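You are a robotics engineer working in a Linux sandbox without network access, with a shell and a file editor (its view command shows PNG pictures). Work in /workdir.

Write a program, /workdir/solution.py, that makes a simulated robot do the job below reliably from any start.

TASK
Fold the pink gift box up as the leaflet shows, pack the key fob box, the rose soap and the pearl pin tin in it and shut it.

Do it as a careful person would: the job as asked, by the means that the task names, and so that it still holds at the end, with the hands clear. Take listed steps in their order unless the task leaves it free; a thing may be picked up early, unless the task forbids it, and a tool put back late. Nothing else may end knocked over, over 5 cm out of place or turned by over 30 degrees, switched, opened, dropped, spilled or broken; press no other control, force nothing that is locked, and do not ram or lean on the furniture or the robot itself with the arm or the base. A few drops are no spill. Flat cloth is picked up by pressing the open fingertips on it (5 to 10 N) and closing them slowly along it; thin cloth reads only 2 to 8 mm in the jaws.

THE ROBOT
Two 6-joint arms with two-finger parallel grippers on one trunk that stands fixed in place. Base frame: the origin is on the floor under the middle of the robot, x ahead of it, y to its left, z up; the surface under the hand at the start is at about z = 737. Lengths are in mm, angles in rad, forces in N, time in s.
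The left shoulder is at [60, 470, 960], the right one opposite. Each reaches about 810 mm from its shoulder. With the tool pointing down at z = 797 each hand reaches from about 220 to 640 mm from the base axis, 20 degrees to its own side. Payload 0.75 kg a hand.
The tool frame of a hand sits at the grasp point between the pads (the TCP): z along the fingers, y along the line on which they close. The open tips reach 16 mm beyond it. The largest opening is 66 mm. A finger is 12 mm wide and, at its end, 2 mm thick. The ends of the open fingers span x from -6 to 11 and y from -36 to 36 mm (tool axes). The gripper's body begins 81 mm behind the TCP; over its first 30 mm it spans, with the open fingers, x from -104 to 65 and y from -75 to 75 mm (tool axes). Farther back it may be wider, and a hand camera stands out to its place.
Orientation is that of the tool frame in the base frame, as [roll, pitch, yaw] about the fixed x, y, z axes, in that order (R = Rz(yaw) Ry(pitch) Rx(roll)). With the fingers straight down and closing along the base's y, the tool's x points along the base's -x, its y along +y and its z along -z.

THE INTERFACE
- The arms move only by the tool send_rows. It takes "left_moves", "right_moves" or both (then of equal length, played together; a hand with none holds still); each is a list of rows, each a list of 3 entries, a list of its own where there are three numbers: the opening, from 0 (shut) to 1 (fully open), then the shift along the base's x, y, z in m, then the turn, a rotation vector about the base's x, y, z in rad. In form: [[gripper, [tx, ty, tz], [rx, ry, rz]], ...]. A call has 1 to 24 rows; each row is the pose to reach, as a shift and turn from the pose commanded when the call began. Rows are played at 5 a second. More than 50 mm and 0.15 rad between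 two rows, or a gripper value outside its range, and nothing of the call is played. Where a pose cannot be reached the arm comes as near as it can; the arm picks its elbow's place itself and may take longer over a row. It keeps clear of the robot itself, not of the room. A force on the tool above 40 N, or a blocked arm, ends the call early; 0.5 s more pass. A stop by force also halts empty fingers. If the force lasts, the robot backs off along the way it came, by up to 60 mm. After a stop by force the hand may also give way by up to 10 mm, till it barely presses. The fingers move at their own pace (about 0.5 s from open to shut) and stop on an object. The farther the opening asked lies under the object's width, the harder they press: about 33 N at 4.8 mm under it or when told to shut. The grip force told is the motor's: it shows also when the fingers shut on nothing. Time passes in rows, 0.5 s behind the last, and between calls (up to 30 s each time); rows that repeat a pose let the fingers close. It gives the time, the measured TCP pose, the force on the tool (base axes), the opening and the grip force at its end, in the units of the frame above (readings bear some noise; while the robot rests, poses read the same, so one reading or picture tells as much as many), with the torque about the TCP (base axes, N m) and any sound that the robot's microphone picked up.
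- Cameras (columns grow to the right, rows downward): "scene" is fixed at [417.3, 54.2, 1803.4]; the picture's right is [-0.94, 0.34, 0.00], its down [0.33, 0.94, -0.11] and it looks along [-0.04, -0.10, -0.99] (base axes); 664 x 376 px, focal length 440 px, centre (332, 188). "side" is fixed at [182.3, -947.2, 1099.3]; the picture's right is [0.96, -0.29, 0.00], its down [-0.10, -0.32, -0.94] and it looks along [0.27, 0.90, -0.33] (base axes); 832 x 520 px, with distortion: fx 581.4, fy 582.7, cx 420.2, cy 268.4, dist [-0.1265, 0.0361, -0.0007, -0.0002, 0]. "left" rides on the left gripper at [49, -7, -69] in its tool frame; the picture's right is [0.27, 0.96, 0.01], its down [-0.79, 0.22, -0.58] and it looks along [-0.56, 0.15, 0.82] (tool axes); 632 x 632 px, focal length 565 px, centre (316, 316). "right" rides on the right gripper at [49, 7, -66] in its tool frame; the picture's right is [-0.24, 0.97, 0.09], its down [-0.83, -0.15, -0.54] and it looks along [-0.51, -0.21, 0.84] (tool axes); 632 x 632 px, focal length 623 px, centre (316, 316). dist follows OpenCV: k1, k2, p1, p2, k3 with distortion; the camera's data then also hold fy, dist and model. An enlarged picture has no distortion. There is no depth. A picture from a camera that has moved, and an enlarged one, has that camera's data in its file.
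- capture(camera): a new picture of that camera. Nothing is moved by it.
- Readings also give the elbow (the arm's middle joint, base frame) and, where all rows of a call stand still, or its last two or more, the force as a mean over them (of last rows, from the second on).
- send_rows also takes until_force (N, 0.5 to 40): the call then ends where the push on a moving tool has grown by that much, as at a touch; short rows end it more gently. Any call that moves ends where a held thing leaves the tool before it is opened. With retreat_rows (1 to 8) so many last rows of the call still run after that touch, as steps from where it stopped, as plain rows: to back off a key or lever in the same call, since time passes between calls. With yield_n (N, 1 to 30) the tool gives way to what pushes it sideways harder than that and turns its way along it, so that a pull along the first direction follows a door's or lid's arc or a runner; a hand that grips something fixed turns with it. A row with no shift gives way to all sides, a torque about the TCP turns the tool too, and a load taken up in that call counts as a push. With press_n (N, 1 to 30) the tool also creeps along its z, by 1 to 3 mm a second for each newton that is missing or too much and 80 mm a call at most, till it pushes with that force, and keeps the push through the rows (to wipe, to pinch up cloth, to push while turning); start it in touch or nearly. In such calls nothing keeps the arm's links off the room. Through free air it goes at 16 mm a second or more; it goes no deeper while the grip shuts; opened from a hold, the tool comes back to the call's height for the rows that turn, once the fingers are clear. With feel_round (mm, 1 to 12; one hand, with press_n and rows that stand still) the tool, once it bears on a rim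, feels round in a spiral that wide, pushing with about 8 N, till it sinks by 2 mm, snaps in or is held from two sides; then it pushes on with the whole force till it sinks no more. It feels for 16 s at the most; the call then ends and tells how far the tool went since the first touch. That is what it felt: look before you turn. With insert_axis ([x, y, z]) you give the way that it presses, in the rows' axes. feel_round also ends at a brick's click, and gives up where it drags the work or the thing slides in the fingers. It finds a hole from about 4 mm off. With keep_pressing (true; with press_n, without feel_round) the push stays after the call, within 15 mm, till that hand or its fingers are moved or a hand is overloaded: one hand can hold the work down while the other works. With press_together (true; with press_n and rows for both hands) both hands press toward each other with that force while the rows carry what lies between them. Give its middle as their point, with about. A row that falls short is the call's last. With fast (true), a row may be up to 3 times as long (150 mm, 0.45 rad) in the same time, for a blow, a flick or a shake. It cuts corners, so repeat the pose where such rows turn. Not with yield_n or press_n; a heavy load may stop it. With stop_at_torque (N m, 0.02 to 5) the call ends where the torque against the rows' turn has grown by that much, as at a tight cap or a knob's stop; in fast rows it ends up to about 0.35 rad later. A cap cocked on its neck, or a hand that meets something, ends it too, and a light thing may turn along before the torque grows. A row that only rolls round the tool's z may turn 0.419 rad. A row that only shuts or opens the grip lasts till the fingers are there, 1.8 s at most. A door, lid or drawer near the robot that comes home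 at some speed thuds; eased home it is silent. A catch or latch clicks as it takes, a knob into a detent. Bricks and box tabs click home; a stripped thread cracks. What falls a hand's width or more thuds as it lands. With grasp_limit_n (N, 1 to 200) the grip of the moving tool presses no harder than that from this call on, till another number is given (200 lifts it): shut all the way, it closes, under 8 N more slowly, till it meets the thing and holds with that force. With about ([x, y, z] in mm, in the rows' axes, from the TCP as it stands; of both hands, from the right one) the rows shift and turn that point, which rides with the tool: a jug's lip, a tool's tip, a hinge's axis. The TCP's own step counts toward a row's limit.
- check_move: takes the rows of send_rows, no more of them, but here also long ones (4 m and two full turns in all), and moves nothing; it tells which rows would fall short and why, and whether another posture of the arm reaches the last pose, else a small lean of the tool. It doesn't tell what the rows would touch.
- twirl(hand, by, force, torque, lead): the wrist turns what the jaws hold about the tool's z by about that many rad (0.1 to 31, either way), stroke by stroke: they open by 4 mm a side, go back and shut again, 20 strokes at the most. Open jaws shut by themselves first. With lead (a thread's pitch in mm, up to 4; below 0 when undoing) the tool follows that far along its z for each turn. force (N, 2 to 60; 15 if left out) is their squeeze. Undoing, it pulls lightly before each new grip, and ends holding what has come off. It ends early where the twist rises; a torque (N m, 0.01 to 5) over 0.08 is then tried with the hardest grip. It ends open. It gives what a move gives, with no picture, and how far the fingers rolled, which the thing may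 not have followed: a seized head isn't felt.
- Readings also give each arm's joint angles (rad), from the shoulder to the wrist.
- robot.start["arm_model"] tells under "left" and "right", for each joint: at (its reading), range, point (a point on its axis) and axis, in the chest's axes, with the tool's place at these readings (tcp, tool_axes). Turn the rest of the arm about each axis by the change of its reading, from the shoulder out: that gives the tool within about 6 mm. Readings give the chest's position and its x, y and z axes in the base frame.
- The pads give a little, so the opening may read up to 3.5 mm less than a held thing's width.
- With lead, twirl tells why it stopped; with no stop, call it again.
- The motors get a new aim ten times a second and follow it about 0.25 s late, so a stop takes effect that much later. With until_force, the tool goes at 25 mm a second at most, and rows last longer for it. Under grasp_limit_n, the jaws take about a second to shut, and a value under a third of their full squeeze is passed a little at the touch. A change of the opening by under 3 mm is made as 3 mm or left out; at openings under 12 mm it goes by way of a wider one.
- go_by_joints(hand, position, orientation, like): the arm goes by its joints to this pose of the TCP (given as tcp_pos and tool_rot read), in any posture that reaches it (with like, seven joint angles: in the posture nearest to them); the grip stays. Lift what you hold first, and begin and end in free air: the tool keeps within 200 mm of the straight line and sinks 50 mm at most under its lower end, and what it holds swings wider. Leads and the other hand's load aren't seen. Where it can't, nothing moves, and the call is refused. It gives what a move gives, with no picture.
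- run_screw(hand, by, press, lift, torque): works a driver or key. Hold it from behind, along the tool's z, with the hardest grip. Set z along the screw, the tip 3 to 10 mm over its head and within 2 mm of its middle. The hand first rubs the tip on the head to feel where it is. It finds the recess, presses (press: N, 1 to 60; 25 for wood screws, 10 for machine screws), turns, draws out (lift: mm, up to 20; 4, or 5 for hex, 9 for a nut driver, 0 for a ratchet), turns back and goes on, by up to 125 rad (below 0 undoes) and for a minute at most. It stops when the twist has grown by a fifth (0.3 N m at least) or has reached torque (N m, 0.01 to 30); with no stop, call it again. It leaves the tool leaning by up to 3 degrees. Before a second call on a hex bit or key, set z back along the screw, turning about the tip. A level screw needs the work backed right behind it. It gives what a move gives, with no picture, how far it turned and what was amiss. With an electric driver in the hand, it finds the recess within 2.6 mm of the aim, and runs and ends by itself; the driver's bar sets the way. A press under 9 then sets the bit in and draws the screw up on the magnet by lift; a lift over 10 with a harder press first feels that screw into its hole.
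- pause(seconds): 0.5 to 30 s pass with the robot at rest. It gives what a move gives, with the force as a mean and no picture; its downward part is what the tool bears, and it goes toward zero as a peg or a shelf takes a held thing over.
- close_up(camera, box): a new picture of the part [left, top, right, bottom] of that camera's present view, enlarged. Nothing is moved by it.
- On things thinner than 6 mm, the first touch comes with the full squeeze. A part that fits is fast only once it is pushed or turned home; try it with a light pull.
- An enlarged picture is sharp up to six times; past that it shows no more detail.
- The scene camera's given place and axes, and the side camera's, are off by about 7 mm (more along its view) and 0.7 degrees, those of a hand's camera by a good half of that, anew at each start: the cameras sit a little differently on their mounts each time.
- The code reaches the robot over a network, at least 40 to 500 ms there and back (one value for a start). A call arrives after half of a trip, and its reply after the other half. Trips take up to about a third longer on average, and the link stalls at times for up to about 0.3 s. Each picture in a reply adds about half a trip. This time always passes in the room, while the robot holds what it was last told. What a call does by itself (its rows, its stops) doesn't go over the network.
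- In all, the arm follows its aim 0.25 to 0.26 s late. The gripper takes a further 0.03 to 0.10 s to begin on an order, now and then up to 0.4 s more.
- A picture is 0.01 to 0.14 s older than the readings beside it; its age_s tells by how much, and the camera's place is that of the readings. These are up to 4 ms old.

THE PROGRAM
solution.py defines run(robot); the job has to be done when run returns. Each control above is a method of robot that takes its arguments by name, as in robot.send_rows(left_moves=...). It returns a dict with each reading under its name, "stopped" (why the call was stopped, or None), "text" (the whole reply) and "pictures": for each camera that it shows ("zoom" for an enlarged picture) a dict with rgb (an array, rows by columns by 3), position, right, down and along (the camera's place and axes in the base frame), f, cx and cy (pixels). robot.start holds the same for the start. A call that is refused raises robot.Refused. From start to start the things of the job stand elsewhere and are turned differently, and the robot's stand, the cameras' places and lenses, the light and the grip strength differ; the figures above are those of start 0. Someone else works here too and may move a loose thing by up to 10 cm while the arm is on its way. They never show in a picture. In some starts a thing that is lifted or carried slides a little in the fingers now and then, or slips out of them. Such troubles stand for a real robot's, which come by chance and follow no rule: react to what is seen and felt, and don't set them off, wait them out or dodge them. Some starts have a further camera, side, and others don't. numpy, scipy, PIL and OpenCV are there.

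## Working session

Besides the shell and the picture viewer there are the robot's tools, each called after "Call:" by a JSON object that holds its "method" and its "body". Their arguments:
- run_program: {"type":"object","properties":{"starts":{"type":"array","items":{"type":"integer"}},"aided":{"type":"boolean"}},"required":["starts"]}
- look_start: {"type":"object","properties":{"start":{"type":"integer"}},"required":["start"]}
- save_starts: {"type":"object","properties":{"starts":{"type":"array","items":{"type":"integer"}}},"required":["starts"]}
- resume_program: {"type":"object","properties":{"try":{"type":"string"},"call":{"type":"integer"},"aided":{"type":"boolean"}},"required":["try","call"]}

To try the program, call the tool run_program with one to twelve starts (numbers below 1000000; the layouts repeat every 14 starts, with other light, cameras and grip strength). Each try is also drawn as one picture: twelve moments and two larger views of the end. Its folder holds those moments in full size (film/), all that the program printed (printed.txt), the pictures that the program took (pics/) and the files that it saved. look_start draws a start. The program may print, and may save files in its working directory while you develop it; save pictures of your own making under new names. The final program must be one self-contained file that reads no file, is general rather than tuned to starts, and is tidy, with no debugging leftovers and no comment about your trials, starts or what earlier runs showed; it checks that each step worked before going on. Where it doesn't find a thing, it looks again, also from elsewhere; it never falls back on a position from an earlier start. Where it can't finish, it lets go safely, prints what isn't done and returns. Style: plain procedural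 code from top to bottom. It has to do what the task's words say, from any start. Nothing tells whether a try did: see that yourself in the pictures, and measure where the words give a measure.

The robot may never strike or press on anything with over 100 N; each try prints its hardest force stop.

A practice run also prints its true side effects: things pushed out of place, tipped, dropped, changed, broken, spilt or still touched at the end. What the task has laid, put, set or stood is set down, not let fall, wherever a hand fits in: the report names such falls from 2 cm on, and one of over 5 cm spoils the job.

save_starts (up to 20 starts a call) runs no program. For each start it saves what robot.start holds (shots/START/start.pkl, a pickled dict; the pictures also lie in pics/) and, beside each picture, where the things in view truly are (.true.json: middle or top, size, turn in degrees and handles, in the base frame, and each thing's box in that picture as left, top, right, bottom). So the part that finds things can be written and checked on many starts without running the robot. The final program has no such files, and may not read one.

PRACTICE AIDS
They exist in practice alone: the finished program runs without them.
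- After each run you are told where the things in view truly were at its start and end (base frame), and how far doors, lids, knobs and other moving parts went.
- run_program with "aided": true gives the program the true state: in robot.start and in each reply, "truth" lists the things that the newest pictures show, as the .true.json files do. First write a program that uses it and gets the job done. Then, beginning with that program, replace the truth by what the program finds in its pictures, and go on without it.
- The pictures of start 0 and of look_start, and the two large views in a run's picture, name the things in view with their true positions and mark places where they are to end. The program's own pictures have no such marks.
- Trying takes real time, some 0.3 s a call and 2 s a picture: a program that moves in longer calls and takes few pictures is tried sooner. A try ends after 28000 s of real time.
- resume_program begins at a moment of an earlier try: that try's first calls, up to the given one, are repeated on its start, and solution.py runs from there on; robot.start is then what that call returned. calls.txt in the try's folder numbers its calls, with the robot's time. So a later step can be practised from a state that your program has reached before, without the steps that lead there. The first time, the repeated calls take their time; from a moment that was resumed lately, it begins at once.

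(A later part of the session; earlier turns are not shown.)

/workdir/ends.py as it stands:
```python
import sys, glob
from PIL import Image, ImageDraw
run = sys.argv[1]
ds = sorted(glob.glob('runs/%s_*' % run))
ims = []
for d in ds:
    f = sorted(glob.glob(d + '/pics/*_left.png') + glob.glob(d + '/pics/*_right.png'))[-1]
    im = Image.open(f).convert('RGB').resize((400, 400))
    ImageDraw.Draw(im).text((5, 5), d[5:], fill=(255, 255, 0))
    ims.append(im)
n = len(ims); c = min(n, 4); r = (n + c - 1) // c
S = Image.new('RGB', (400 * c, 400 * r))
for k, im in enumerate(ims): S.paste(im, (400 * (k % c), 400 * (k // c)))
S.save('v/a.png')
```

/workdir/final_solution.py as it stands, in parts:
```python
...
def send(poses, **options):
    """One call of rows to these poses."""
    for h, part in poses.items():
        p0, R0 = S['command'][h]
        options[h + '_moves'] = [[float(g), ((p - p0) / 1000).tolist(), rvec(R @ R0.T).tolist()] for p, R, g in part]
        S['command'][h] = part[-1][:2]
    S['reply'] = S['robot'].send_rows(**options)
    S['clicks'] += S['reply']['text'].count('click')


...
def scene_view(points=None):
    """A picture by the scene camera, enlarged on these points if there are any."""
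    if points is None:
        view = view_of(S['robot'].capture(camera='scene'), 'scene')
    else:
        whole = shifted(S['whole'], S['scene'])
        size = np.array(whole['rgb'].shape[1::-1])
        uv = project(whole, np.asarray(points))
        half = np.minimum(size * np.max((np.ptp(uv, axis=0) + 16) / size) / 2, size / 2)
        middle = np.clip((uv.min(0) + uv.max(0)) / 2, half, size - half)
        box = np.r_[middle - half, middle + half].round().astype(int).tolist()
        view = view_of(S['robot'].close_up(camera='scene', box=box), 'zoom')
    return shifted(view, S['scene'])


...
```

Call:
{"method": "run_program", "body": {"starts": [67,68,69,70,71,72,73,77,731204,918273]}}

```text
start 67: the program ran to its end; ended at 1130 s after 530 calls; force stops 0; side effects: none; picture: runs/108_start67/film.png
truly, at the start (base frame, mm): pink gift box middle [351.0, -132.0, 734.0], turned -169.0 degrees; key fob box middle [556.0, 201.0, 742.0], turned -82.0 degrees; pink gift box inside top [352.0, -134.0, 736.0], turned -169.0 degrees; rose soap middle [275.0, 159.0, 743.0], turned -108.0 degrees; pearl pin tin middle [547.0, -18.0, 743.0], turned -163.0 degrees; pink gift box inner wall middle [320.0, 33.0, 734.0], turned to -0.0 degrees (shut 90.0, open 0.0); pink gift box right side middle [240.0, -153.0, 734.0], turned to -0.0 degrees (shut 90.0, open 0.0); pink gift box wall top middle [325.0, 4.0, 734.0], turned to -0.0 degrees (shut 90.0, open 0.0); pink gift box right front ear middle [220.0, -48.0, 734.0], turned to -0.0 degrees (shut 90.0, open 0.0); pink gift box front wall middle [331.0, -26.0, 734.0], turned to -0.0 degrees (shut 90.0, open 0.0); pink gift box right back ear middle [261.0, -259.0, 734.0], turned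 to 0.0 degrees (shut 90.0, open 0.0); pink gift box left front ear middle [442.0, -5.0, 734.0], turned to -0.0 degrees (shut 90.0, open 0.0); pink gift box back wall middle [372.0, -238.0, 734.0], turned to -0.0 degrees (shut 90.0, open 0.0); pink gift box left side middle [462.0, -110.0, 734.0], turned to -0.0 degrees (shut 90.0, open 0.0); pink gift box left back ear middle [483.0, -216.0, 734.0], turned to 0.0 degrees (shut 90.0, open 0.0); pink gift box right lid wing middle [291.0, -362.0, 734.0], turned to 0.0 degrees (shut 90.0, open 0.0)
truly, at the end (base frame, mm): pink gift box middle [357.0, 15.0, 734.0], turned -179.0 degrees; key fob box middle [391.0, 17.0, 745.0], turned -89.0 degrees; pink gift box inside top [357.0, 13.0, 736.0], turned -179.0 degrees; rose soap middle [322.0, 41.0, 746.0], turned 180.0 degrees; pearl pin tin middle [325.0, -20.0, 746.0], turned -153.0 degrees; grey plug middle [253.0, -655.0, 739.0], turned -7.0 degrees
truly, parts that move: pink gift box inner wall turns from 90 (shut) to 0 (open) degrees: -0 at the start, -0 to 131.4 on the way, 101.6 at the end; pink gift box right side turns from 90 (shut) to 0 (open) degrees: -0 at the start, -0 to 155.6 on the way, 89.5 at the end; pink gift box wall top turns from 90 (shut) to 0 (open) degrees: -0 at the start, -0.1 to 80.2 on the way, 77.5 at the end; pink gift box right front ear turns from 90 (shut) to 0 (open) degrees: -0 at the start, -51.8 to 155.1 on the way, 89.6 at the end; pink gift box front wall turns from 90 (shut) to 0 (open) degrees: -0 at the start, -2.7 to 90.6 on the way, 89.6 at the end; pink gift box right back ear turns from 90 (shut) to 0 (open) degrees: 0 at the start, -52.1 to 155 on the way, 89.5 at the end; pink gift box left front ear turns from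 90 (shut) to 0 (open) degrees: -0 at the start, -66.6 to 158.9 on the way, 89.6 at the end; pink gift box back wall turns from 90 (shut) to 0 (open) degrees: -0 at the start, -2 to 90.5 on the way, 88.2 at the end
The box is folded, packed and shut.

start 68: the program ran to its end; ended at 1024 s after 477 calls; force stops 0; side effects: none; picture: runs/108_start68/film.png
truly, at the start (base frame, mm): pink gift box middle [404.0, -80.0, 742.0], turned -169.0 degrees; key fob box middle [408.0, 305.0, 751.0], turned -142.0 degrees; pink gift box inside top [404.0, -82.0, 744.0], turned -169.0 degrees; rose soap middle [515.0, 251.0, 750.0], turned 94.0 degrees; pearl pin tin middle [687.0, 258.0, 750.0], turned 76.0 degrees; pink gift box right side middle [293.0, -103.0, 742.0], turned to 0.0 degrees (shut 90.0, open 0.0); pink gift box right front ear middle [272.0, 3.0, 742.0], turned to -0.0 degrees (shut 90.0, open 0.0); pink gift box front wall middle [382.0, 26.0, 742.0], turned to -0.0 degrees (shut 90.0, open 0.0); pink gift box right back ear middle [314.0, -208.0, 742.0], turned to 0.0 degrees (shut 90.0, open 0.0); pink gift box back wall middle [425.0, -187.0, 742.0], turned to -0.0 degrees (shut 90.0, open 0.0); pink gift box wall top middle [377.0, 55.0, 742.0], turned to -0.0 degrees (shut 90.0, open 0.0); pink gift box inner wall middle [371.0, 84.0, 742.0], turned to -0.0 degrees (shut 90.0, open 0.0); pink gift box left side middle [515.0, -58.0, 742.0], turned to -0.0 degrees (shut 90.0, open 0.0); pink gift box left front ear middle [493.0, 47.0, 742.0], turned to -0.0 degrees (shut 90.0, open 0.0); pink gift box left back ear middle [536.0, -164.0, 742.0], turned to 0.0 degrees (shut 90.0, open 0.0); pink gift box right lid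 wing middle [346.0, -311.0, 742.0], turned to 0.0 degrees (shut 90.0, open 0.0)
truly, at the end (base frame, mm): pink gift box middle [358.0, 15.0, 742.0], turned -179.0 degrees; key fob box middle [393.0, 14.0, 754.0], turned -89.0 degrees; pink gift box inside top [358.0, 14.0, 744.0], turned -179.0 degrees; rose soap middle [330.0, 41.0, 753.0], turned -179.0 degrees; pearl pin tin middle [328.0, -20.0, 753.0], turned 7.0 degrees; grey plug middle [341.0, -560.0, 747.0], turned -7.0 degrees
truly, parts that move: pink gift box right side turns from 90 (shut) to 0 (open) degrees: 0 at the start, 0 to 155.8 on the way, 89.3 at the end; pink gift box right front ear turns from 90 (shut) to 0 (open) degrees: -0 at the start, -51 to 157.4 on the way, 89.6 at the end; pink gift box front wall turns from 90 (shut) to 0 (open) degrees: -0 at the start, -1.5 to 90.6 on the way, 89.6 at the end; pink gift box right back ear turns from 90 (shut) to 0 (open) degrees: 0 at the start, -50.8 to 157.2 on the way, 89.6 at the end; pink gift box back wall turns from 90 (shut) to 0 (open) degrees: -0 at the start, -2 to 90.5 on the way, 90 at the end; pink gift box wall top turns from 90 (shut) to 0 (open) degrees: -0 at the start, -0.1 to 80.7 on the way, 77.2 at the end; pink gift box inner wall turns from 90 (shut) to 0 (open) degrees: -0 at the start, -0 to 132.3 on the way, 101.8 at the end; pink gift box left side turns from 90 (shut) to 0 (open) degrees: -0 at the start, -0 to 157.2 on the way, 89.4 at the end
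The box is folded, packed and shut.

start 69: the program ran to its end; ended at 1022 s after 522 calls; force stops 0; side effects: none; picture: runs/108_start69/film.png
truly, at the start (base frame, mm): pink gift box middle [465.0, -59.0, 737.0], turned -176.0 degrees; key fob box middle [577.0, 200.0, 745.0], turned 102.0 degrees; pink gift box inside top [466.0, -60.0, 738.0], turned -176.0 degrees; rose soap middle [476.0, 221.0, 745.0], turned 178.0 degrees; pearl pin tin middle [267.0, 47.0, 745.0], turned -42.0 degrees; pink gift box right side middle [353.0, -66.0, 737.0], turned to -0.0 degrees (shut 90.0, open 0.0); pink gift box right back ear middle [359.0, -173.0, 737.0], turned to 0.0 degrees (shut 90.0, open 0.0); pink gift box right front ear middle [346.0, 42.0, 737.0], turned to -0.0 degrees (shut 90.0, open 0.0); pink gift box back wall middle [472.0, -167.0, 737.0], turned to -0.0 degrees (shut 90.0, open 0.0); pink gift box right lid wing middle [376.0, -279.0, 737.0], turned to 0.0 degrees (shut 90.0, open 0.0); pink gift box front wall middle [459.0, 49.0, 737.0], turned to -0.0 degrees (shut 90.0, open 0.0); pink gift box inner wall middle [455.0, 109.0, 737.0], turned to -0.0 degrees (shut 90.0, open 0.0); pink gift box wall top middle [457.0, 79.0, 737.0], turned to -0.0 degrees (shut 90.0, open 0.0); pink gift box lid middle [479.0, -270.0, 737.0], turned to 0.0 degrees (shut 90.0, open 0.0); pink gift box left side middle [578.0, -52.0, 737.0], turned to -0.0 degrees (shut 90.0, open 0.0); pink gift box left back ear middle [585.0, -159.0, 737.0], turned to 0.0 degrees (shut 90.0, open 0.0)
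truly, at the end (base frame, mm): pink gift box middle [347.0, 22.0, 737.0], turned -179.0 degrees; key fob box middle [380.0, 24.0, 748.0], turned 90.0 degrees; pink gift box inside top [347.0, 20.0, 738.0], turned -179.0 degrees; rose soap middle [315.0, 47.0, 748.0], turned -179.0 degrees; pearl pin tin middle [316.0, -13.0, 748.0], turned -3.0 degrees; grey plug middle [384.0, -682.0, 741.0], turned 6.0 degrees
truly, parts that move: pink gift box right side turns from 90 (shut) to 0 (open) degrees: -0 at the start, -0 to 155.7 on the way, 89.4 at the end; pink gift box right back ear turns from 90 (shut) to 0 (open) degrees: 0 at the start, -50.9 to 154.3 on the way, 91 at the end; pink gift box right front ear turns from 90 (shut) to 0 (open) degrees: -0 at the start, -50.6 to 157.8 on the way, 89.6 at the end; pink gift box back wall turns from 90 (shut) to 0 (open) degrees: -0 at the start, -2 to 90.5 on the way, 90 at the end; pink gift box right lid wing turns from 90 (shut) to 0 (open) degrees: 0 at the start, 0 to 152.9 on the way, 88 at the end; pink gift box front wall turns from 90 (shut) to 0 (open) degrees: -0 at the start, -2 to 90.6 on the way, 89.6 at the end; pink gift box inner wall turns from 90 (shut) to 0 (open) degrees: -0 at the start, -0 to 131.5 on the way, 102.8 at the end; pink gift box wall top turns from 90 (shut) to 0 (open) degrees: -0 at the start, -0.1 to 80 on the way, 76.2 at the end
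The box is folded, packed and shut.

start 70: the program ran to its end; ended at 1019 s after 521 calls; force stops 0; side effects: none; picture: runs/108_start70/film.png
truly, at the start (base frame, mm): pink gift box middle [371.0, -136.0, 738.0], turned 165.0 degrees; key fob box middle [333.0, 129.0, 747.0], turned -150.0 degrees; pink gift box inside top [371.0, -138.0, 740.0], turned 165.0 degrees; rose soap middle [408.0, 252.0, 747.0], turned 127.0 degrees; pearl pin tin middle [434.0, 153.0, 746.0], turned -42.0 degrees; pink gift box right side middle [262.0, -106.0, 738.0], turned to -0.0 degrees (shut 90.0, open 0.0); pink gift box back wall middle [343.0, -240.0, 738.0], turned to -0.0 degrees (shut 90.0, open 0.0); pink gift box right back ear middle [234.0, -210.0, 738.0], turned to 0.0 degrees (shut 90.0, open 0.0); pink gift box inner wall middle [415.0, 26.0, 738.0], turned to -0.0 degrees (shut 90.0, open 0.0); pink gift box front wall middle [399.0, -31.0, 738.0], turned to -0.0 degrees (shut 90.0, open 0.0); pink gift box right front ear middle [290.0, -3.0, 738.0], turned to -0.0 degrees (shut 90.0, open 0.0); pink gift box left side middle [480.0, -166.0, 738.0], turned to -0.0 degrees (shut 90.0, open 0.0); pink gift box wall top middle [407.0, -3.0, 738.0], turned to -0.0 degrees (shut 90.0, open 0.0); pink gift box left back ear middle [452.0, -269.0, 738.0], turned to 0.0 degrees (shut 90.0, open 0.0); pink gift box lid middle [316.0, -340.0, 738.0], turned to 0.0 degrees (shut 90.0, open 0.0); pink gift box right lid wing middle [216.0, -316.0, 738.0], turned to 0.0 degrees (shut 90.0, open 0.0)
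truly, at the end (base frame, mm): pink gift box middle [354.0, 14.0, 738.0], turned -178.0 degrees; key fob box middle [385.0, 14.0, 750.0], turned -88.0 degrees; pink gift box inside top [354.0, 13.0, 740.0], turned -178.0 degrees; rose soap middle [319.0, 37.0, 750.0], turned -178.0 degrees; pearl pin tin middle [322.0, -24.0, 749.0], turned -62.0 degrees; grey plug middle [363.0, -670.0, 743.0], turned -1.0 degrees
truly, parts that move: pink gift box right side turns from 90 (shut) to 0 (open) degrees: -0 at the start, -0 to 154.4 on the way, 89.3 at the end; pink gift box back wall turns from 90 (shut) to 0 (open) degrees: -0 at the start, -1.9 to 90.5 on the way, 88.9 at the end; pink gift box right back ear turns from 90 (shut) to 0 (open) degrees: 0 at the start, -47.2 to 156.6 on the way, 89.5 at the end; pink gift box inner wall turns from 90 (shut) to 0 (open) degrees: -0 at the start, -0 to 132.4 on the way, 100.7 at the end; pink gift box front wall turns from 90 (shut) to 0 (open) degrees: -0 at the start, -1.8 to 90.6 on the way, 89.6 at the end; pink gift box right front ear turns from 90 (shut) to 0 (open) degrees: -0 at the start, -46.9 to 155.4 on the way, 89.6 at the end; pink gift box left side turns from 90 (shut) to 0 (open) degrees: -0 at the start, -0 to 157.4 on the way, 89.3 at the end; pink gift box wall top turns from 90 (shut) to 0 (open) degrees: -0 at the start, -0.1 to 80.5 on the way, 78.4 at the end
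The box is folded, packed and shut.

start 71: the program ran to its end; ended at 1008 s after 518 calls; force stops 0; side effects: none; picture: runs/108_start71/film.png
truly, at the start (base frame, mm): pink gift box middle [478.0, -113.0, 735.0], turned 180.0 degrees; key fob box middle [354.0, 151.0, 743.0], turned 136.0 degrees; pink gift box inside top [478.0, -115.0, 737.0], turned 180.0 degrees; rose soap middle [444.0, 217.0, 743.0], turned -172.0 degrees; pearl pin tin middle [528.0, 192.0, 744.0], turned 138.0 degrees; pink gift box right side middle [365.0, -113.0, 735.0], turned to -0.0 degrees (shut 90.0, open 0.0); pink gift box right front ear middle [365.0, -5.0, 735.0], turned to -0.0 degrees (shut 90.0, open 0.0); pink gift box right back ear middle [364.0, -220.0, 735.0], turned to 0.0 degrees (shut 90.0, open 0.0); pink gift box inner wall middle [478.0, 55.0, 735.0], turned to -0.0 degrees (shut 90.0, open 0.0); pink gift box front wall middle [478.0, -5.0, 735.0], turned to -0.0 degrees (shut 90.0, open 0.0); pink gift box wall top middle [478.0, 25.0, 735.0], turned to -0.0 degrees (shut 90.0, open 0.0); pink gift box back wall middle [477.0, -221.0, 735.0], turned to -0.0 degrees (shut 90.0, open 0.0); pink gift box right lid wing middle [375.0, -327.0, 735.0], turned to 0.0 degrees (shut 90.0, open 0.0); pink gift box left side middle [591.0, -113.0, 735.0], turned to -0.0 degrees (shut 90.0, open 0.0); pink gift box left front ear middle [591.0, -6.0, 735.0], turned to -0.0 degrees (shut 90.0, open 0.0); pink gift box lid middle [477.0, -324.0, 735.0], turned to 0.0 degrees (shut 90.0, open 0.0)
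truly, at the end (base frame, mm): pink gift box middle [356.0, 19.0, 735.0], turned -179.0 degrees; key fob box middle [388.0, 22.0, 746.0], turned 89.0 degrees; pink gift box inside top [356.0, 17.0, 737.0], turned -179.0 degrees; rose soap middle [325.0, 44.0, 746.0], turned -180.0 degrees; pearl pin tin middle [324.0, -16.0, 747.0], turned 108.0 degrees; grey plug middle [445.0, -679.0, 740.0], turned 4.0 degrees
truly, parts that move: pink gift box right side turns from 90 (shut) to 0 (open) degrees: -0 at the start, -0 to 150.2 on the way, 89.5 at the end; pink gift box right front ear turns from 90 (shut) to 0 (open) degrees: -0 at the start, -30.7 to 156.9 on the way, 89.6 at the end; pink gift box right back ear turns from 90 (shut) to 0 (open) degrees: 0 at the start, -30.9 to 155.2 on the way, 90.1 at the end; pink gift box inner wall turns from 90 (shut) to 0 (open) degrees: -0 at the start, -0 to 132.3 on the way, 102.6 at the end; pink gift box front wall turns from 90 (shut) to 0 (open) degrees: -0 at the start, -1.4 to 90.6 on the way, 89.6 at the end; pink gift box wall top turns from 90 (shut) to 0 (open) degrees: -0 at the start, -0.1 to 80.2 on the way, 76.4 at the end; pink gift box back wall turns from 90 (shut) to 0 (open) degrees: -0 at the start, -2 to 90.5 on the way, 88.2 at the end; pink gift box right lid wing turns from 90 (shut) to 0 (open) degrees: 0 at the start, 0 to 152.1 on the way, 88 at the end
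The box is folded, packed and shut.

start 72: the program ran to its end; ended at 956 s after 487 calls; force stops 0; side effects: none; picture: runs/108_start72/film.png
truly, at the start (base frame, mm): pink gift box middle [387.0, -42.0, 735.0], turned 152.0 degrees; key fob box middle [602.0, 343.0, 743.0], turned -88.0 degrees; pink gift box inside top [386.0, -44.0, 736.0], turned 152.0 degrees; rose soap middle [484.0, 272.0, 743.0], turned 171.0 degrees; pearl pin tin middle [412.0, 308.0, 742.0], turned 148.0 degrees; pink gift box right side middle [288.0, 11.0, 735.0], turned to -0.0 degrees (shut 90.0, open 0.0); pink gift box back wall middle [336.0, -137.0, 735.0], turned to -0.0 degrees (shut 90.0, open 0.0); pink gift box front wall middle [439.0, 53.0, 735.0], turned to -0.0 degrees (shut 90.0, open 0.0); pink gift box right back ear middle [237.0, -83.0, 735.0], turned to 0.0 degrees (shut 90.0, open 0.0); pink gift box right front ear middle [339.0, 106.0, 735.0], turned to -0.0 degrees (shut 90.0, open 0.0); pink gift box left side middle [487.0, -96.0, 735.0], turned to -0.0 degrees (shut 90.0, open 0.0); pink gift box wall top middle [453.0, 80.0, 735.0], turned to -0.0 degrees (shut 90.0, open 0.0); pink gift box left back ear middle [436.0, -190.0, 735.0], turned to 0.0 degrees (shut 90.0, open 0.0); pink gift box inner wall middle [467.0, 106.0, 735.0], turned to -0.0 degrees (shut 90.0, open 0.0); pink gift box left front ear middle [538.0, -1.0, 735.0], turned to -0.0 degrees (shut 90.0, open 0.0); pink gift box lid middle [287.0, -228.0, 735.0], turned to 0.0 degrees (shut 90.0, open 0.0)
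truly, at the end (base frame, mm): pink gift box middle [368.0, 7.0, 735.0], turned 180.0 degrees; key fob box middle [399.0, 7.0, 746.0], turned -90.0 degrees; pink gift box inside top [368.0, 5.0, 736.0], turned 180.0 degrees; rose soap middle [338.0, 33.0, 746.0], turned -180.0 degrees; pearl pin tin middle [336.0, -30.0, 745.0], turned 177.0 degrees; grey plug middle [305.0, -496.0, 739.0], turned -7.0 degrees
truly, parts that move: pink gift box right side turns from 90 (shut) to 0 (open) degrees: -0 at the start, -0 to 157.6 on the way, 89.4 at the end; pink gift box back wall turns from 90 (shut) to 0 (open) degrees: -0 at the start, -2.5 to 90.5 on the way, 90.1 at the end; pink gift box front wall turns from 90 (shut) to 0 (open) degrees: -0 at the start, -6.2 to 90.6 on the way, 89.6 at the end; pink gift box right back ear turns from 90 (shut) to 0 (open) degrees: 0 at the start, -58.4 to 155 on the way, 89.7 at the end; pink gift box right front ear turns from 90 (shut) to 0 (open) degrees: -0 at the start, -58.2 to 154.7 on the way, 89.6 at the end; pink gift box left side turns from 90 (shut) to 0 (open) degrees: -0 at the start, -0 to 158.9 on the way, 89.4 at the end; pink gift box wall top turns from 90 (shut) to 0 (open) degrees: -0 at the start, -0.1 to 79.7 on the way, 76.6 at the end; pink gift box left back ear turns from 90 (shut) to 0 (open) degrees: 0 at the start, -61.1 to 156 on the way, 89.7 at the end
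The box is folded, packed and shut.

start 73: the program ran to its end; ended at 1100 s after 507 calls; force stops 0; side effects: none; picture: runs/108_start73/film.png
truly, at the start (base frame, mm): pink gift box middle [395.0, -35.0, 739.0], turned 170.0 degrees; key fob box middle [388.0, 256.0, 747.0], turned -134.0 degrees; pink gift box inside top [395.0, -37.0, 741.0], turned 170.0 degrees; rose soap middle [569.0, 128.0, 747.0], turned -1.0 degrees; pearl pin tin middle [581.0, 265.0, 748.0], turned -14.0 degrees; pink gift box inner wall middle [423.0, 130.0, 739.0], turned to -0.0 degrees (shut 90.0, open 0.0); pink gift box right side middle [284.0, -17.0, 739.0], turned to -0.0 degrees (shut 90.0, open 0.0); pink gift box wall top middle [418.0, 101.0, 739.0], turned to -0.0 degrees (shut 90.0, open 0.0); pink gift box right back ear middle [266.0, -123.0, 739.0], turned to 0.0 degrees (shut 90.0, open 0.0); pink gift box right front ear middle [302.0, 89.0, 739.0], turned to -0.0 degrees (shut 90.0, open 0.0); pink gift box front wall middle [414.0, 71.0, 739.0], turned to -0.0 degrees (shut 90.0, open 0.0); pink gift box back wall middle [377.0, -142.0, 739.0], turned to -0.0 degrees (shut 90.0, open 0.0); pink gift box right lid wing middle [259.0, -230.0, 739.0], turned to 0.0 degrees (shut 90.0, open 0.0); pink gift box lid middle [360.0, -244.0, 739.0], turned to 0.0 degrees (shut 90.0, open 0.0); pink gift box left front ear middle [525.0, 52.0, 739.0], turned to -0.0 degrees (shut 90.0, open 0.0); pink gift box left side middle [507.0, -54.0, 739.0], turned to -0.0 degrees (shut 90.0, open 0.0)
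truly, at the end (base frame, mm): pink gift box middle [359.0, 14.0, 739.0], turned 179.0 degrees; key fob box middle [393.0, 5.0, 750.0], turned -91.0 degrees; pink gift box inside top [359.0, 12.0, 741.0], turned 179.0 degrees; rose soap middle [326.0, 39.0, 750.0], turned -1.0 degrees; pearl pin tin middle [326.0, -19.0, 751.0], turned -45.0 degrees; grey plug middle [332.0, -579.0, 744.0], turned -7.0 degrees
truly, parts that move: pink gift box inner wall turns from 90 (shut) to 0 (open) degrees: -0 at the start, -0 to 127.8 on the way, 101.8 at the end; pink gift box right side turns from 90 (shut) to 0 (open) degrees: -0 at the start, -0 to 152.9 on the way, 89.4 at the end; pink gift box wall top turns from 90 (shut) to 0 (open) degrees: -0 at the start, -0.1 to 80.3 on the way, 77.3 at the end; pink gift box right back ear turns from 90 (shut) to 0 (open) degrees: 0 at the start, -41.8 to 155.3 on the way, 89.5 at the end; pink gift box right front ear turns from 90 (shut) to 0 (open) degrees: -0 at the start, -41.7 to 158.5 on the way, 89.6 at the end; pink gift box front wall turns from 90 (shut) to 0 (open) degrees: -0 at the start, -4.3 to 90.6 on the way, 89.6 at the end; pink gift box back wall turns from 90 (shut) to 0 (open) degrees: -0 at the start, -1.9 to 90.5 on the way, 88.8 at the end; pink gift box right lid wing turns from 90 (shut) to 0 (open) degrees: 0 at the start, 0 to 151 on the way, 88 at the end
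The box is folded, packed and shut.

start 77: the program ran to its end; ended at 1100 s after 562 calls; force stops 0; side effects: none; picture: runs/108_start77/film.png
truly, at the start (base frame, mm): pink gift box middle [326.0, -194.0, 737.0], turned 157.0 degrees; key fob box middle [377.0, 89.0, 746.0], turned 172.0 degrees; pink gift box inside top [325.0, -196.0, 738.0], turned 157.0 degrees; rose soap middle [537.0, -26.0, 745.0], turned 16.0 degrees; pearl pin tin middle [529.0, -186.0, 745.0], turned 82.0 degrees; pink gift box inner wall middle [391.0, -40.0, 737.0], turned to -0.0 degrees (shut 90.0, open 0.0); pink gift box wall top middle [380.0, -67.0, 737.0], turned to -0.0 degrees (shut 90.0, open 0.0); pink gift box right front ear middle [264.0, -51.0, 737.0], turned to -0.0 degrees (shut 90.0, open 0.0); pink gift box back wall middle [283.0, -294.0, 737.0], turned to -0.0 degrees (shut 90.0, open 0.0); pink gift box front wall middle [368.0, -94.0, 737.0], turned to -0.0 degrees (shut 90.0, open 0.0); pink gift box left back ear middle [387.0, -337.0, 737.0], turned to 0.0 degrees (shut 90.0, open 0.0); pink gift box left side middle [430.0, -238.0, 737.0], turned to -0.0 degrees (shut 90.0, open 0.0); pink gift box right back ear middle [180.0, -249.0, 737.0], turned to 0.0 degrees (shut 90.0, open 0.0); pink gift box right side middle [222.0, -150.0, 737.0], turned to -0.0 degrees (shut 90.0, open 0.0); pink gift box lid middle [243.0, -388.0, 737.0], turned to 0.0 degrees (shut 90.0, open 0.0); pink gift box left lid wing middle [336.0, -432.0, 737.0], turned to 0.0 degrees (shut 90.0, open 0.0)
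truly, at the end (base frame, mm): pink gift box middle [353.0, 13.0, 737.0], turned -179.0 degrees; key fob box middle [385.0, 8.0, 749.0], turned -88.0 degrees; pink gift box inside top [353.0, 11.0, 738.0], turned -179.0 degrees; rose soap middle [316.0, 36.0, 748.0], turned -179.0 degrees; pearl pin tin middle [319.0, -33.0, 748.0], turned 122.0 degrees; box leaflet middle [521.0, -542.0, 868.0], turned -131.0 degrees; folded pink t-shirt middle [466.0, 775.0, 766.0], turned 143.0 degrees; folded green t-shirt middle [467.0, 767.0, 745.0], turned 140.0 degrees
truly, parts that move: pink gift box inner wall turns from 90 (shut) to 0 (open) degrees: -0 at the start, -0 to 130.7 on the way, 101.6 at the end; pink gift box wall top turns from 90 (shut) to 0 (open) degrees: -0 at the start, -0.1 to 80.3 on the way, 77.5 at the end; pink gift box right front ear turns from 90 (shut) to 0 (open) degrees: -0 at the start, -45.8 to 158.8 on the way, 89.6 at the end; pink gift box back wall turns from 90 (shut) to 0 (open) degrees: -0 at the start, -2 to 90.5 on the way, 87.9 at the end; pink gift box front wall turns from 90 (shut) to 0 (open) degrees: -0 at the start, -3.4 to 90.6 on the way, 89.6 at the end; pink gift box left back ear turns from 90 (shut) to 0 (open) degrees: 0 at the start, -48.8 to 154.8 on the way, 89.5 at the end; pink gift box left side turns from 90 (shut) to 0 (open) degrees: -0 at the start, -0 to 155.4 on the way, 89.3 at the end; pink gift box right back ear turns from 90 (shut) to 0 (open) degrees: 0 at the start, -46.1 to 157.4 on the way, 89.5 at the end
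The box is folded, packed and shut.

start 731204: the program ran to its end; ended at 1158 s after 612 calls; force stops 0; side effects: none; picture: runs/108_start731204/film.png
truly, at the start (base frame, mm): pink gift box middle [404.0, -80.0, 742.0], turned -169.0 degrees; key fob box middle [408.0, 305.0, 751.0], turned -142.0 degrees; pink gift box inside top [404.0, -82.0, 744.0], turned -169.0 degrees; rose soap middle [515.0, 251.0, 750.0], turned 94.0 degrees; pearl pin tin middle [687.0, 258.0, 750.0], turned 76.0 degrees; pink gift box right side middle [293.0, -103.0, 742.0], turned to 0.0 degrees (shut 90.0, open 0.0); pink gift box right front ear middle [272.0, 3.0, 742.0], turned to -0.0 degrees (shut 90.0, open 0.0); pink gift box front wall middle [382.0, 26.0, 742.0], turned to -0.0 degrees (shut 90.0, open 0.0); pink gift box right back ear middle [314.0, -208.0, 742.0], turned to 0.0 degrees (shut 90.0, open 0.0); pink gift box back wall middle [425.0, -187.0, 742.0], turned to -0.0 degrees (shut 90.0, open 0.0); pink gift box wall top middle [377.0, 55.0, 742.0], turned to -0.0 degrees (shut 90.0, open 0.0); pink gift box inner wall middle [371.0, 84.0, 742.0], turned to -0.0 degrees (shut 90.0, open 0.0); pink gift box left side middle [515.0, -58.0, 742.0], turned to -0.0 degrees (shut 90.0, open 0.0); pink gift box left front ear middle [493.0, 47.0, 742.0], turned to -0.0 degrees (shut 90.0, open 0.0); pink gift box left back ear middle [536.0, -164.0, 742.0], turned to 0.0 degrees (shut 90.0, open 0.0); pink gift box lid middle [445.0, -288.0, 742.0], turned to 0.0 degrees (shut 90.0, open 0.0)
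truly, at the end (base frame, mm): pink gift box middle [359.0, 18.0, 742.0], turned -179.0 degrees; key fob box middle [396.0, 13.0, 754.0], turned -89.0 degrees; pink gift box inside top [359.0, 16.0, 744.0], turned -179.0 degrees; rose soap middle [330.0, 41.0, 753.0], turned -179.0 degrees; pearl pin tin middle [329.0, -14.0, 753.0], turned 8.0 degrees; grey plug middle [341.0, -560.0, 747.0], turned -7.0 degrees
truly, parts that move: pink gift box right side turns from 90 (shut) to 0 (open) degrees: 0 at the start, 0 to 152.4 on the way, 89.3 at the end; pink gift box right front ear turns from 90 (shut) to 0 (open) degrees: -0 at the start, -39.4 to 157.5 on the way, 89.6 at the end; pink gift box front wall turns from 90 (shut) to 0 (open) degrees: -0 at the start, -2.5 to 91.3 on the way, 89.6 at the end; pink gift box right back ear turns from 90 (shut) to 0 (open) degrees: 0 at the start, -39.7 to 156 on the way, 89.6 at the end; pink gift box back wall turns from 90 (shut) to 0 (open) degrees: -0 at the start, -1.9 to 90.5 on the way, 88.7 at the end; pink gift box wall top turns from 90 (shut) to 0 (open) degrees: -0 at the start, -0.1 to 80.9 on the way, 78.5 at the end; pink gift box inner wall turns from 90 (shut) to 0 (open) degrees: -0 at the start, -0 to 122.8 on the way, 100.5 at the end; pink gift box left side turns from 90 (shut) to 0 (open) degrees: -0 at the start, -0 to 154.7 on the way, 89.3 at the end
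Could not lock the front wall: the inner wall does not go down between the sides
Could not pack the pearl pin tin: the pearl pin tin is not in the box
The box is folded, packed and shut.

start 918273: the program ran to its end; ended at 1094 s after 529 calls; force stops 0; side effects: none; picture: runs/108_start918273/film.png
truly, at the start (base frame, mm): pink gift box middle [465.0, -59.0, 737.0], turned -176.0 degrees; key fob box middle [577.0, 200.0, 745.0], turned 102.0 degrees; pink gift box inside top [466.0, -60.0, 738.0], turned -176.0 degrees; rose soap middle [476.0, 221.0, 745.0], turned 178.0 degrees; pearl pin tin middle [267.0, 47.0, 745.0], turned -42.0 degrees; pink gift box right side middle [353.0, -66.0, 737.0], turned to -0.0 degrees (shut 90.0, open 0.0); pink gift box inner wall middle [455.0, 109.0, 737.0], turned to -0.0 degrees (shut 90.0, open 0.0); pink gift box right back ear middle [359.0, -173.0, 737.0], turned to 0.0 degrees (shut 90.0, open 0.0); pink gift box wall top middle [457.0, 79.0, 737.0], turned to -0.0 degrees (shut 90.0, open 0.0); pink gift box right front ear middle [346.0, 42.0, 737.0], turned to -0.0 degrees (shut 90.0, open 0.0); pink gift box front wall middle [459.0, 49.0, 737.0], turned to -0.0 degrees (shut 90.0, open 0.0); pink gift box back wall middle [472.0, -167.0, 737.0], turned to -0.0 degrees (shut 90.0, open 0.0); pink gift box right lid wing middle [377.0, -279.0, 737.0], turned to 0.0 degrees (shut 90.0, open 0.0); pink gift box lid middle [479.0, -270.0, 737.0], turned to 0.0 degrees (shut 90.0, open 0.0); pink gift box left front ear middle [572.0, 56.0, 737.0], turned to -0.0 degrees (shut 90.0, open 0.0); pink gift box left side middle [578.0, -52.0, 737.0], turned to -0.0 degrees (shut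 90.0, open 0.0)
truly, at the end (base frame, mm): pink gift box middle [351.0, 17.0, 737.0], turned -179.0 degrees; key fob box middle [384.0, 20.0, 748.0], turned 91.0 degrees; pink gift box inside top [351.0, 16.0, 738.0], turned -179.0 degrees; rose soap middle [319.0, 42.0, 748.0], turned -180.0 degrees; pearl pin tin middle [319.0, -18.0, 748.0], turned -1.0 degrees; grey plug middle [384.0, -682.0, 741.0], turned 6.0 degrees
truly, parts that move: pink gift box right side turns from 90 (shut) to 0 (open) degrees: -0 at the start, -0 to 151.9 on the way, 89.4 at the end; pink gift box inner wall turns from 90 (shut) to 0 (open) degrees: -0 at the start, -0 to 132.8 on the way, 101.6 at the end; pink gift box right back ear turns from 90 (shut) to 0 (open) degrees: 0 at the start, -37 to 156.4 on the way, 89.5 at the end; pink gift box wall top turns from 90 (shut) to 0 (open) degrees: -0 at the start, -0.1 to 80.8 on the way, 77.5 at the end; pink gift box right front ear turns from 90 (shut) to 0 (open) degrees: -0 at the start, -36.9 to 156.4 on the way, 89.6 at the end; pink gift box front wall turns from 90 (shut) to 0 (open) degrees: -0 at the start, -0.2 to 90.6 on the way, 89.6 at the end; pink gift box back wall turns from 90 (shut) to 0 (open) degrees: -0 at the start, -1.9 to 90.5 on the way, 87.7 at the end; pink gift box right lid wing turns from 90 (shut) to 0 (open) degrees: 0 at the start, 0 to 154.3 on the way, 89 at the end
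The box is folded, packed and shut.
```

```bash
cd /workdir && python3 ends.py 108 && cat lastpics.py && cat runs/108_start731204/printed.txt && ls runs/108_start731204/pics | grep png | tail -75 | tr '\n' ' '; tail -190 runs/108_start731204/calls.txt | awk '{printf "%s:%s ", $1, $NF}' | sed 's/send_rows/s/g; s/close_up/Z/g; s/capture/C/g'
```

```text
import sys,glob,cv2,numpy as np
rows=[]
for r in sys.argv[1:]:
    r,_,sel=r.partition(':')
    fs=sorted(glob.glob('runs/%s/pics/*.png'%r))
    fs=[f for f in fs if int(f.split('/')[-1].split('_')[0]) in map(int,sel.split(','))] if sel else fs[-2:]+sorted(glob.glob('runs/%s/film/*'%r))[-1:]
    print(fs)
    ims=[cv2.imread(f) for f in fs]
    rows.append(np.hstack([cv2.resize(i,None,fx=330/i.shape[0],fy=330/i.shape[0],interpolation=cv2.INTER_AREA) for i in ims]))
w=max(r.shape[1] for r in rows)
cv2.imwrite('v/a.png',np.vstack([np.pad(r,((0,0),(0,w-r.shape[1]),(0,0))) for r in rows]))
Could not lock the front wall: the inner wall does not go down between the sides
Could not pack the pearl pin tin: the pearl pin tin is not in the box
The box is folded, packed and shut.
182_zoom.png 217_zoom.png 218_zoom.png 224_zoom.png 229_zoom.png 250_zoom.png 256_zoom.png 277_zoom.png 278_zoom.png 283_zoom.png 317_zoom.png 322_zoom.png 343_zoom.png 349_zoom.png 368_zoom.png 419_zoom.png 426_zoom.png 442_zoom.png 449_zoom.png 463_zoom.png 478_zoom.png 487_zoom.png 494_zoom.png 498_zoom.png 499_zoom.png 501_left.png 504_left.png 508_zoom.png 515_zoom.png 516_zoom.png 517_zoom.png 518_zoom.png 521_left.png 524_left.png 529_zoom.png 536_zoom.png 537_zoom.png 538_zoom.png 539_zoom.png 541_left.png 544_left.png 547_zoom.png 548_zoom.png 550_left.png 553_left.png 557_zoom.png 558_zoom.png 560_left.png 563_left.png 566_zoom.png 567_zoom.png 569_left.png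 572_left.png 575_zoom.png 576_zoom.png 578_left.png 581_left.png 584_zoom.png 585_zoom.png 587_left.png 591_left.png 599_zoom.png 600_zoom.png 602_left.png 605_left.png 608_zoom.png 609_zoom.png 611_left.png 614_left.png 619_zoom.png 629_zoom.png 630_zoom.png 631_zoom.png 653_zoom.png 666_left.png 423:s 424:s 425:s 426:s 427:s 428:Z 429:s 430:s 431:s 432:s 433:s 434:s 435:s 436:s 437:Z 438:s 439:s 440:s 441:s 442:s 443:s 444:Z 445:s 446:s 447:Z 448:Z 449:s 450:C 451:s 452:s 453:C 454:s 455:s 456:s 457:Z 458:s 459:s 460:s 461:s 462:s 463:s 464:Z 465:Z 466:Z 467:Z 468:s 469:s 470:C 471:s 472:s 473:C 474:s 475:s 476:s 477:Z 478:s 479:s 480:s 481:s 482:s 483:s 484:Z 485:Z 486:Z 487:Z 488:s 489:C 490:s 491:s 492:C 493:s 494:s 495:Z 496:Z 497:s 498:C 499:s 500:s 501:C 502:s 503:s 504:Z 505:Z 506:s 507:C 508:s 509:s 510:C 511:s 512:s 513:Z 514:Z 515:s 516:C 517:s 518:s 519:C 520:s 521:s 522:Z 523:Z 524:s 525:C 526:s 527:s 528:C 529:s 530:s 531:Z 532:Z 533:s 534:C 535:s 536:s 537:C 538:s 539:s 540:s 541:s 542:s 543:s 544:s 545:Z 546:Z 547:s 548:C 549:s 550:s 551:C 552:s 553:s 554:Z 555:Z 556:s 557:C 558:s 559:s 560:C 561:s 562:s 563:s 564:s 565:Z 566:s 567:s 568:s 569:s 570:s 571:s 572:s 573:s 574:Z 575:Z 576:Z 577:s 578:s 579:s 580:s 581:s 582:s 583:s 584:s 585:s 586:s 587:s 588:s 589:s 590:s 591:s 592:s 593:s 594:s 595:s 596:s 597:s 598:Z 599:s 600:s 601:s 602:s 603:s 604:s 605:s 606:s 607:s 608:s 609:s 610:C 611:s 612:s 
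```

View /workdir/v/a.png

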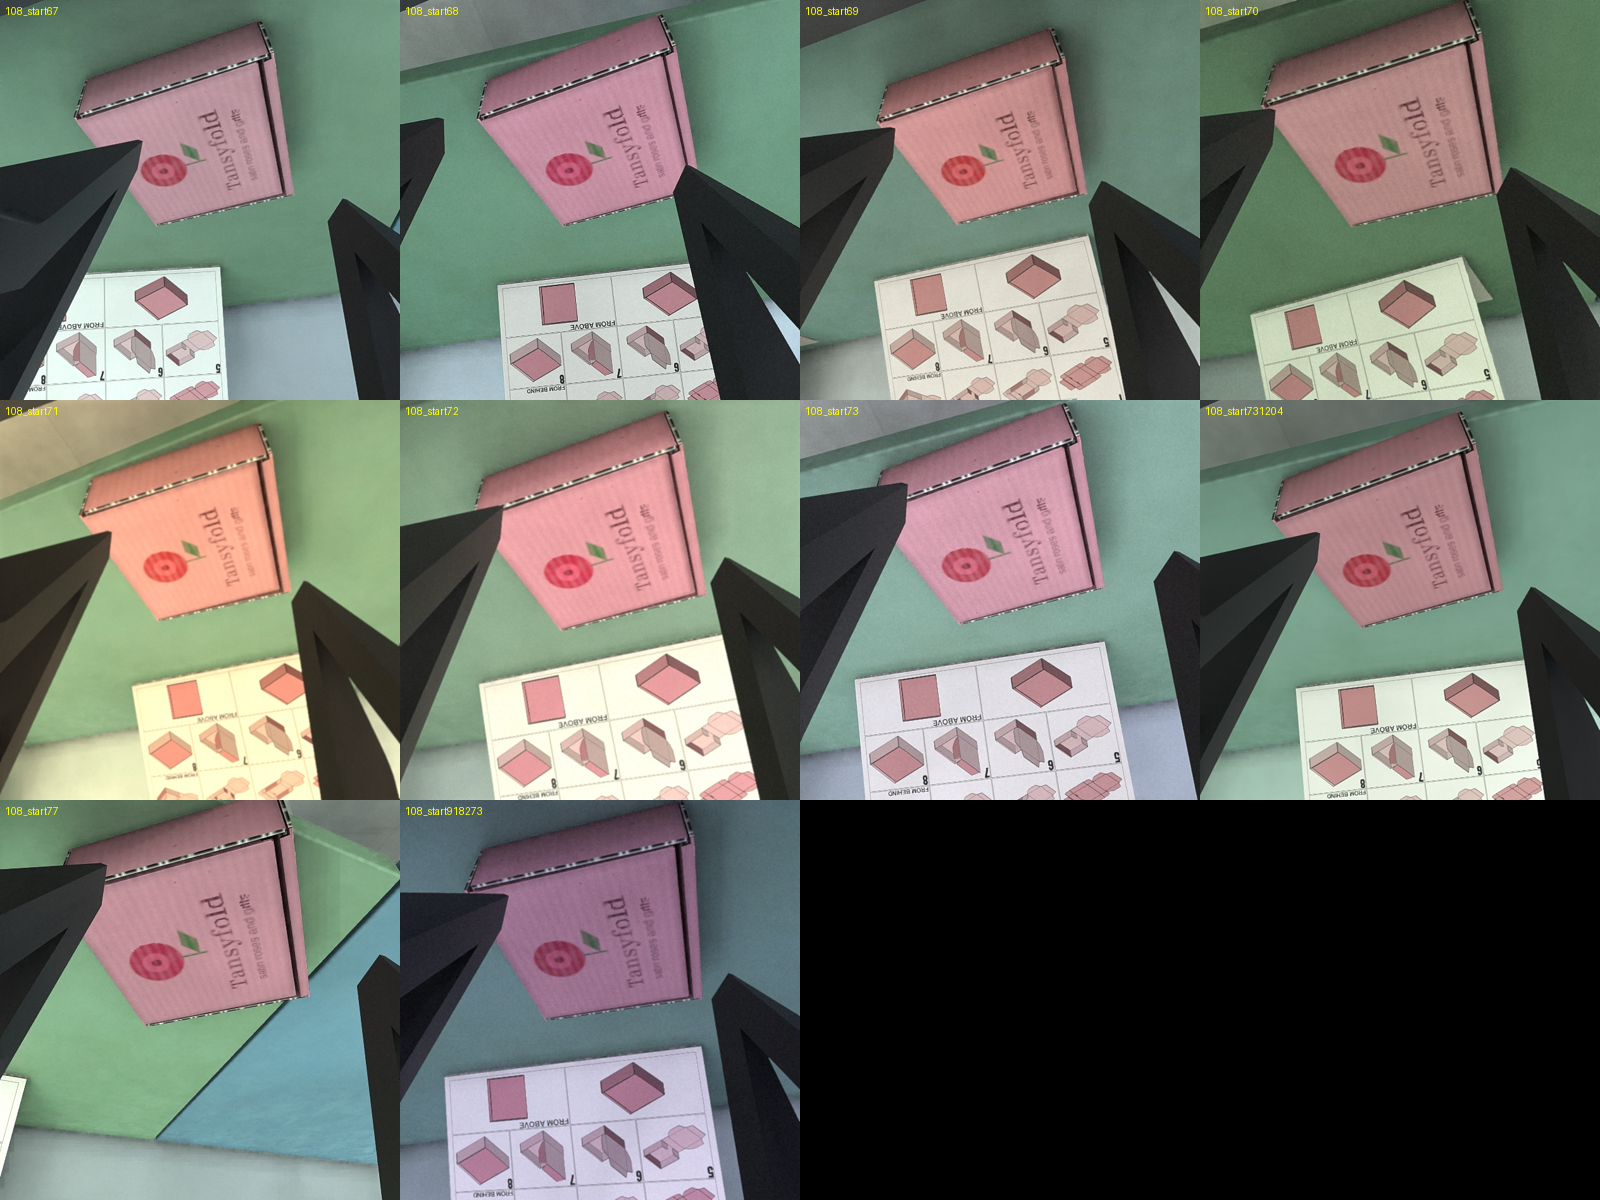

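```bash
cd /workdir && python3 lastpics.py 108_start731204:539,541,544,553 108_start731204:587,591,605,614
```

```text
['runs/108_start731204/pics/539_zoom.png', 'runs/108_start731204/pics/541_left.png', 'runs/108_start731204/pics/544_left.png', 'runs/108_start731204/pics/553_left.png']
['runs/108_start731204/pics/587_left.png', 'runs/108_start731204/pics/591_left.png', 'runs/108_start731204/pics/605_left.png', 'runs/108_start731204/pics/614_left.png']
```

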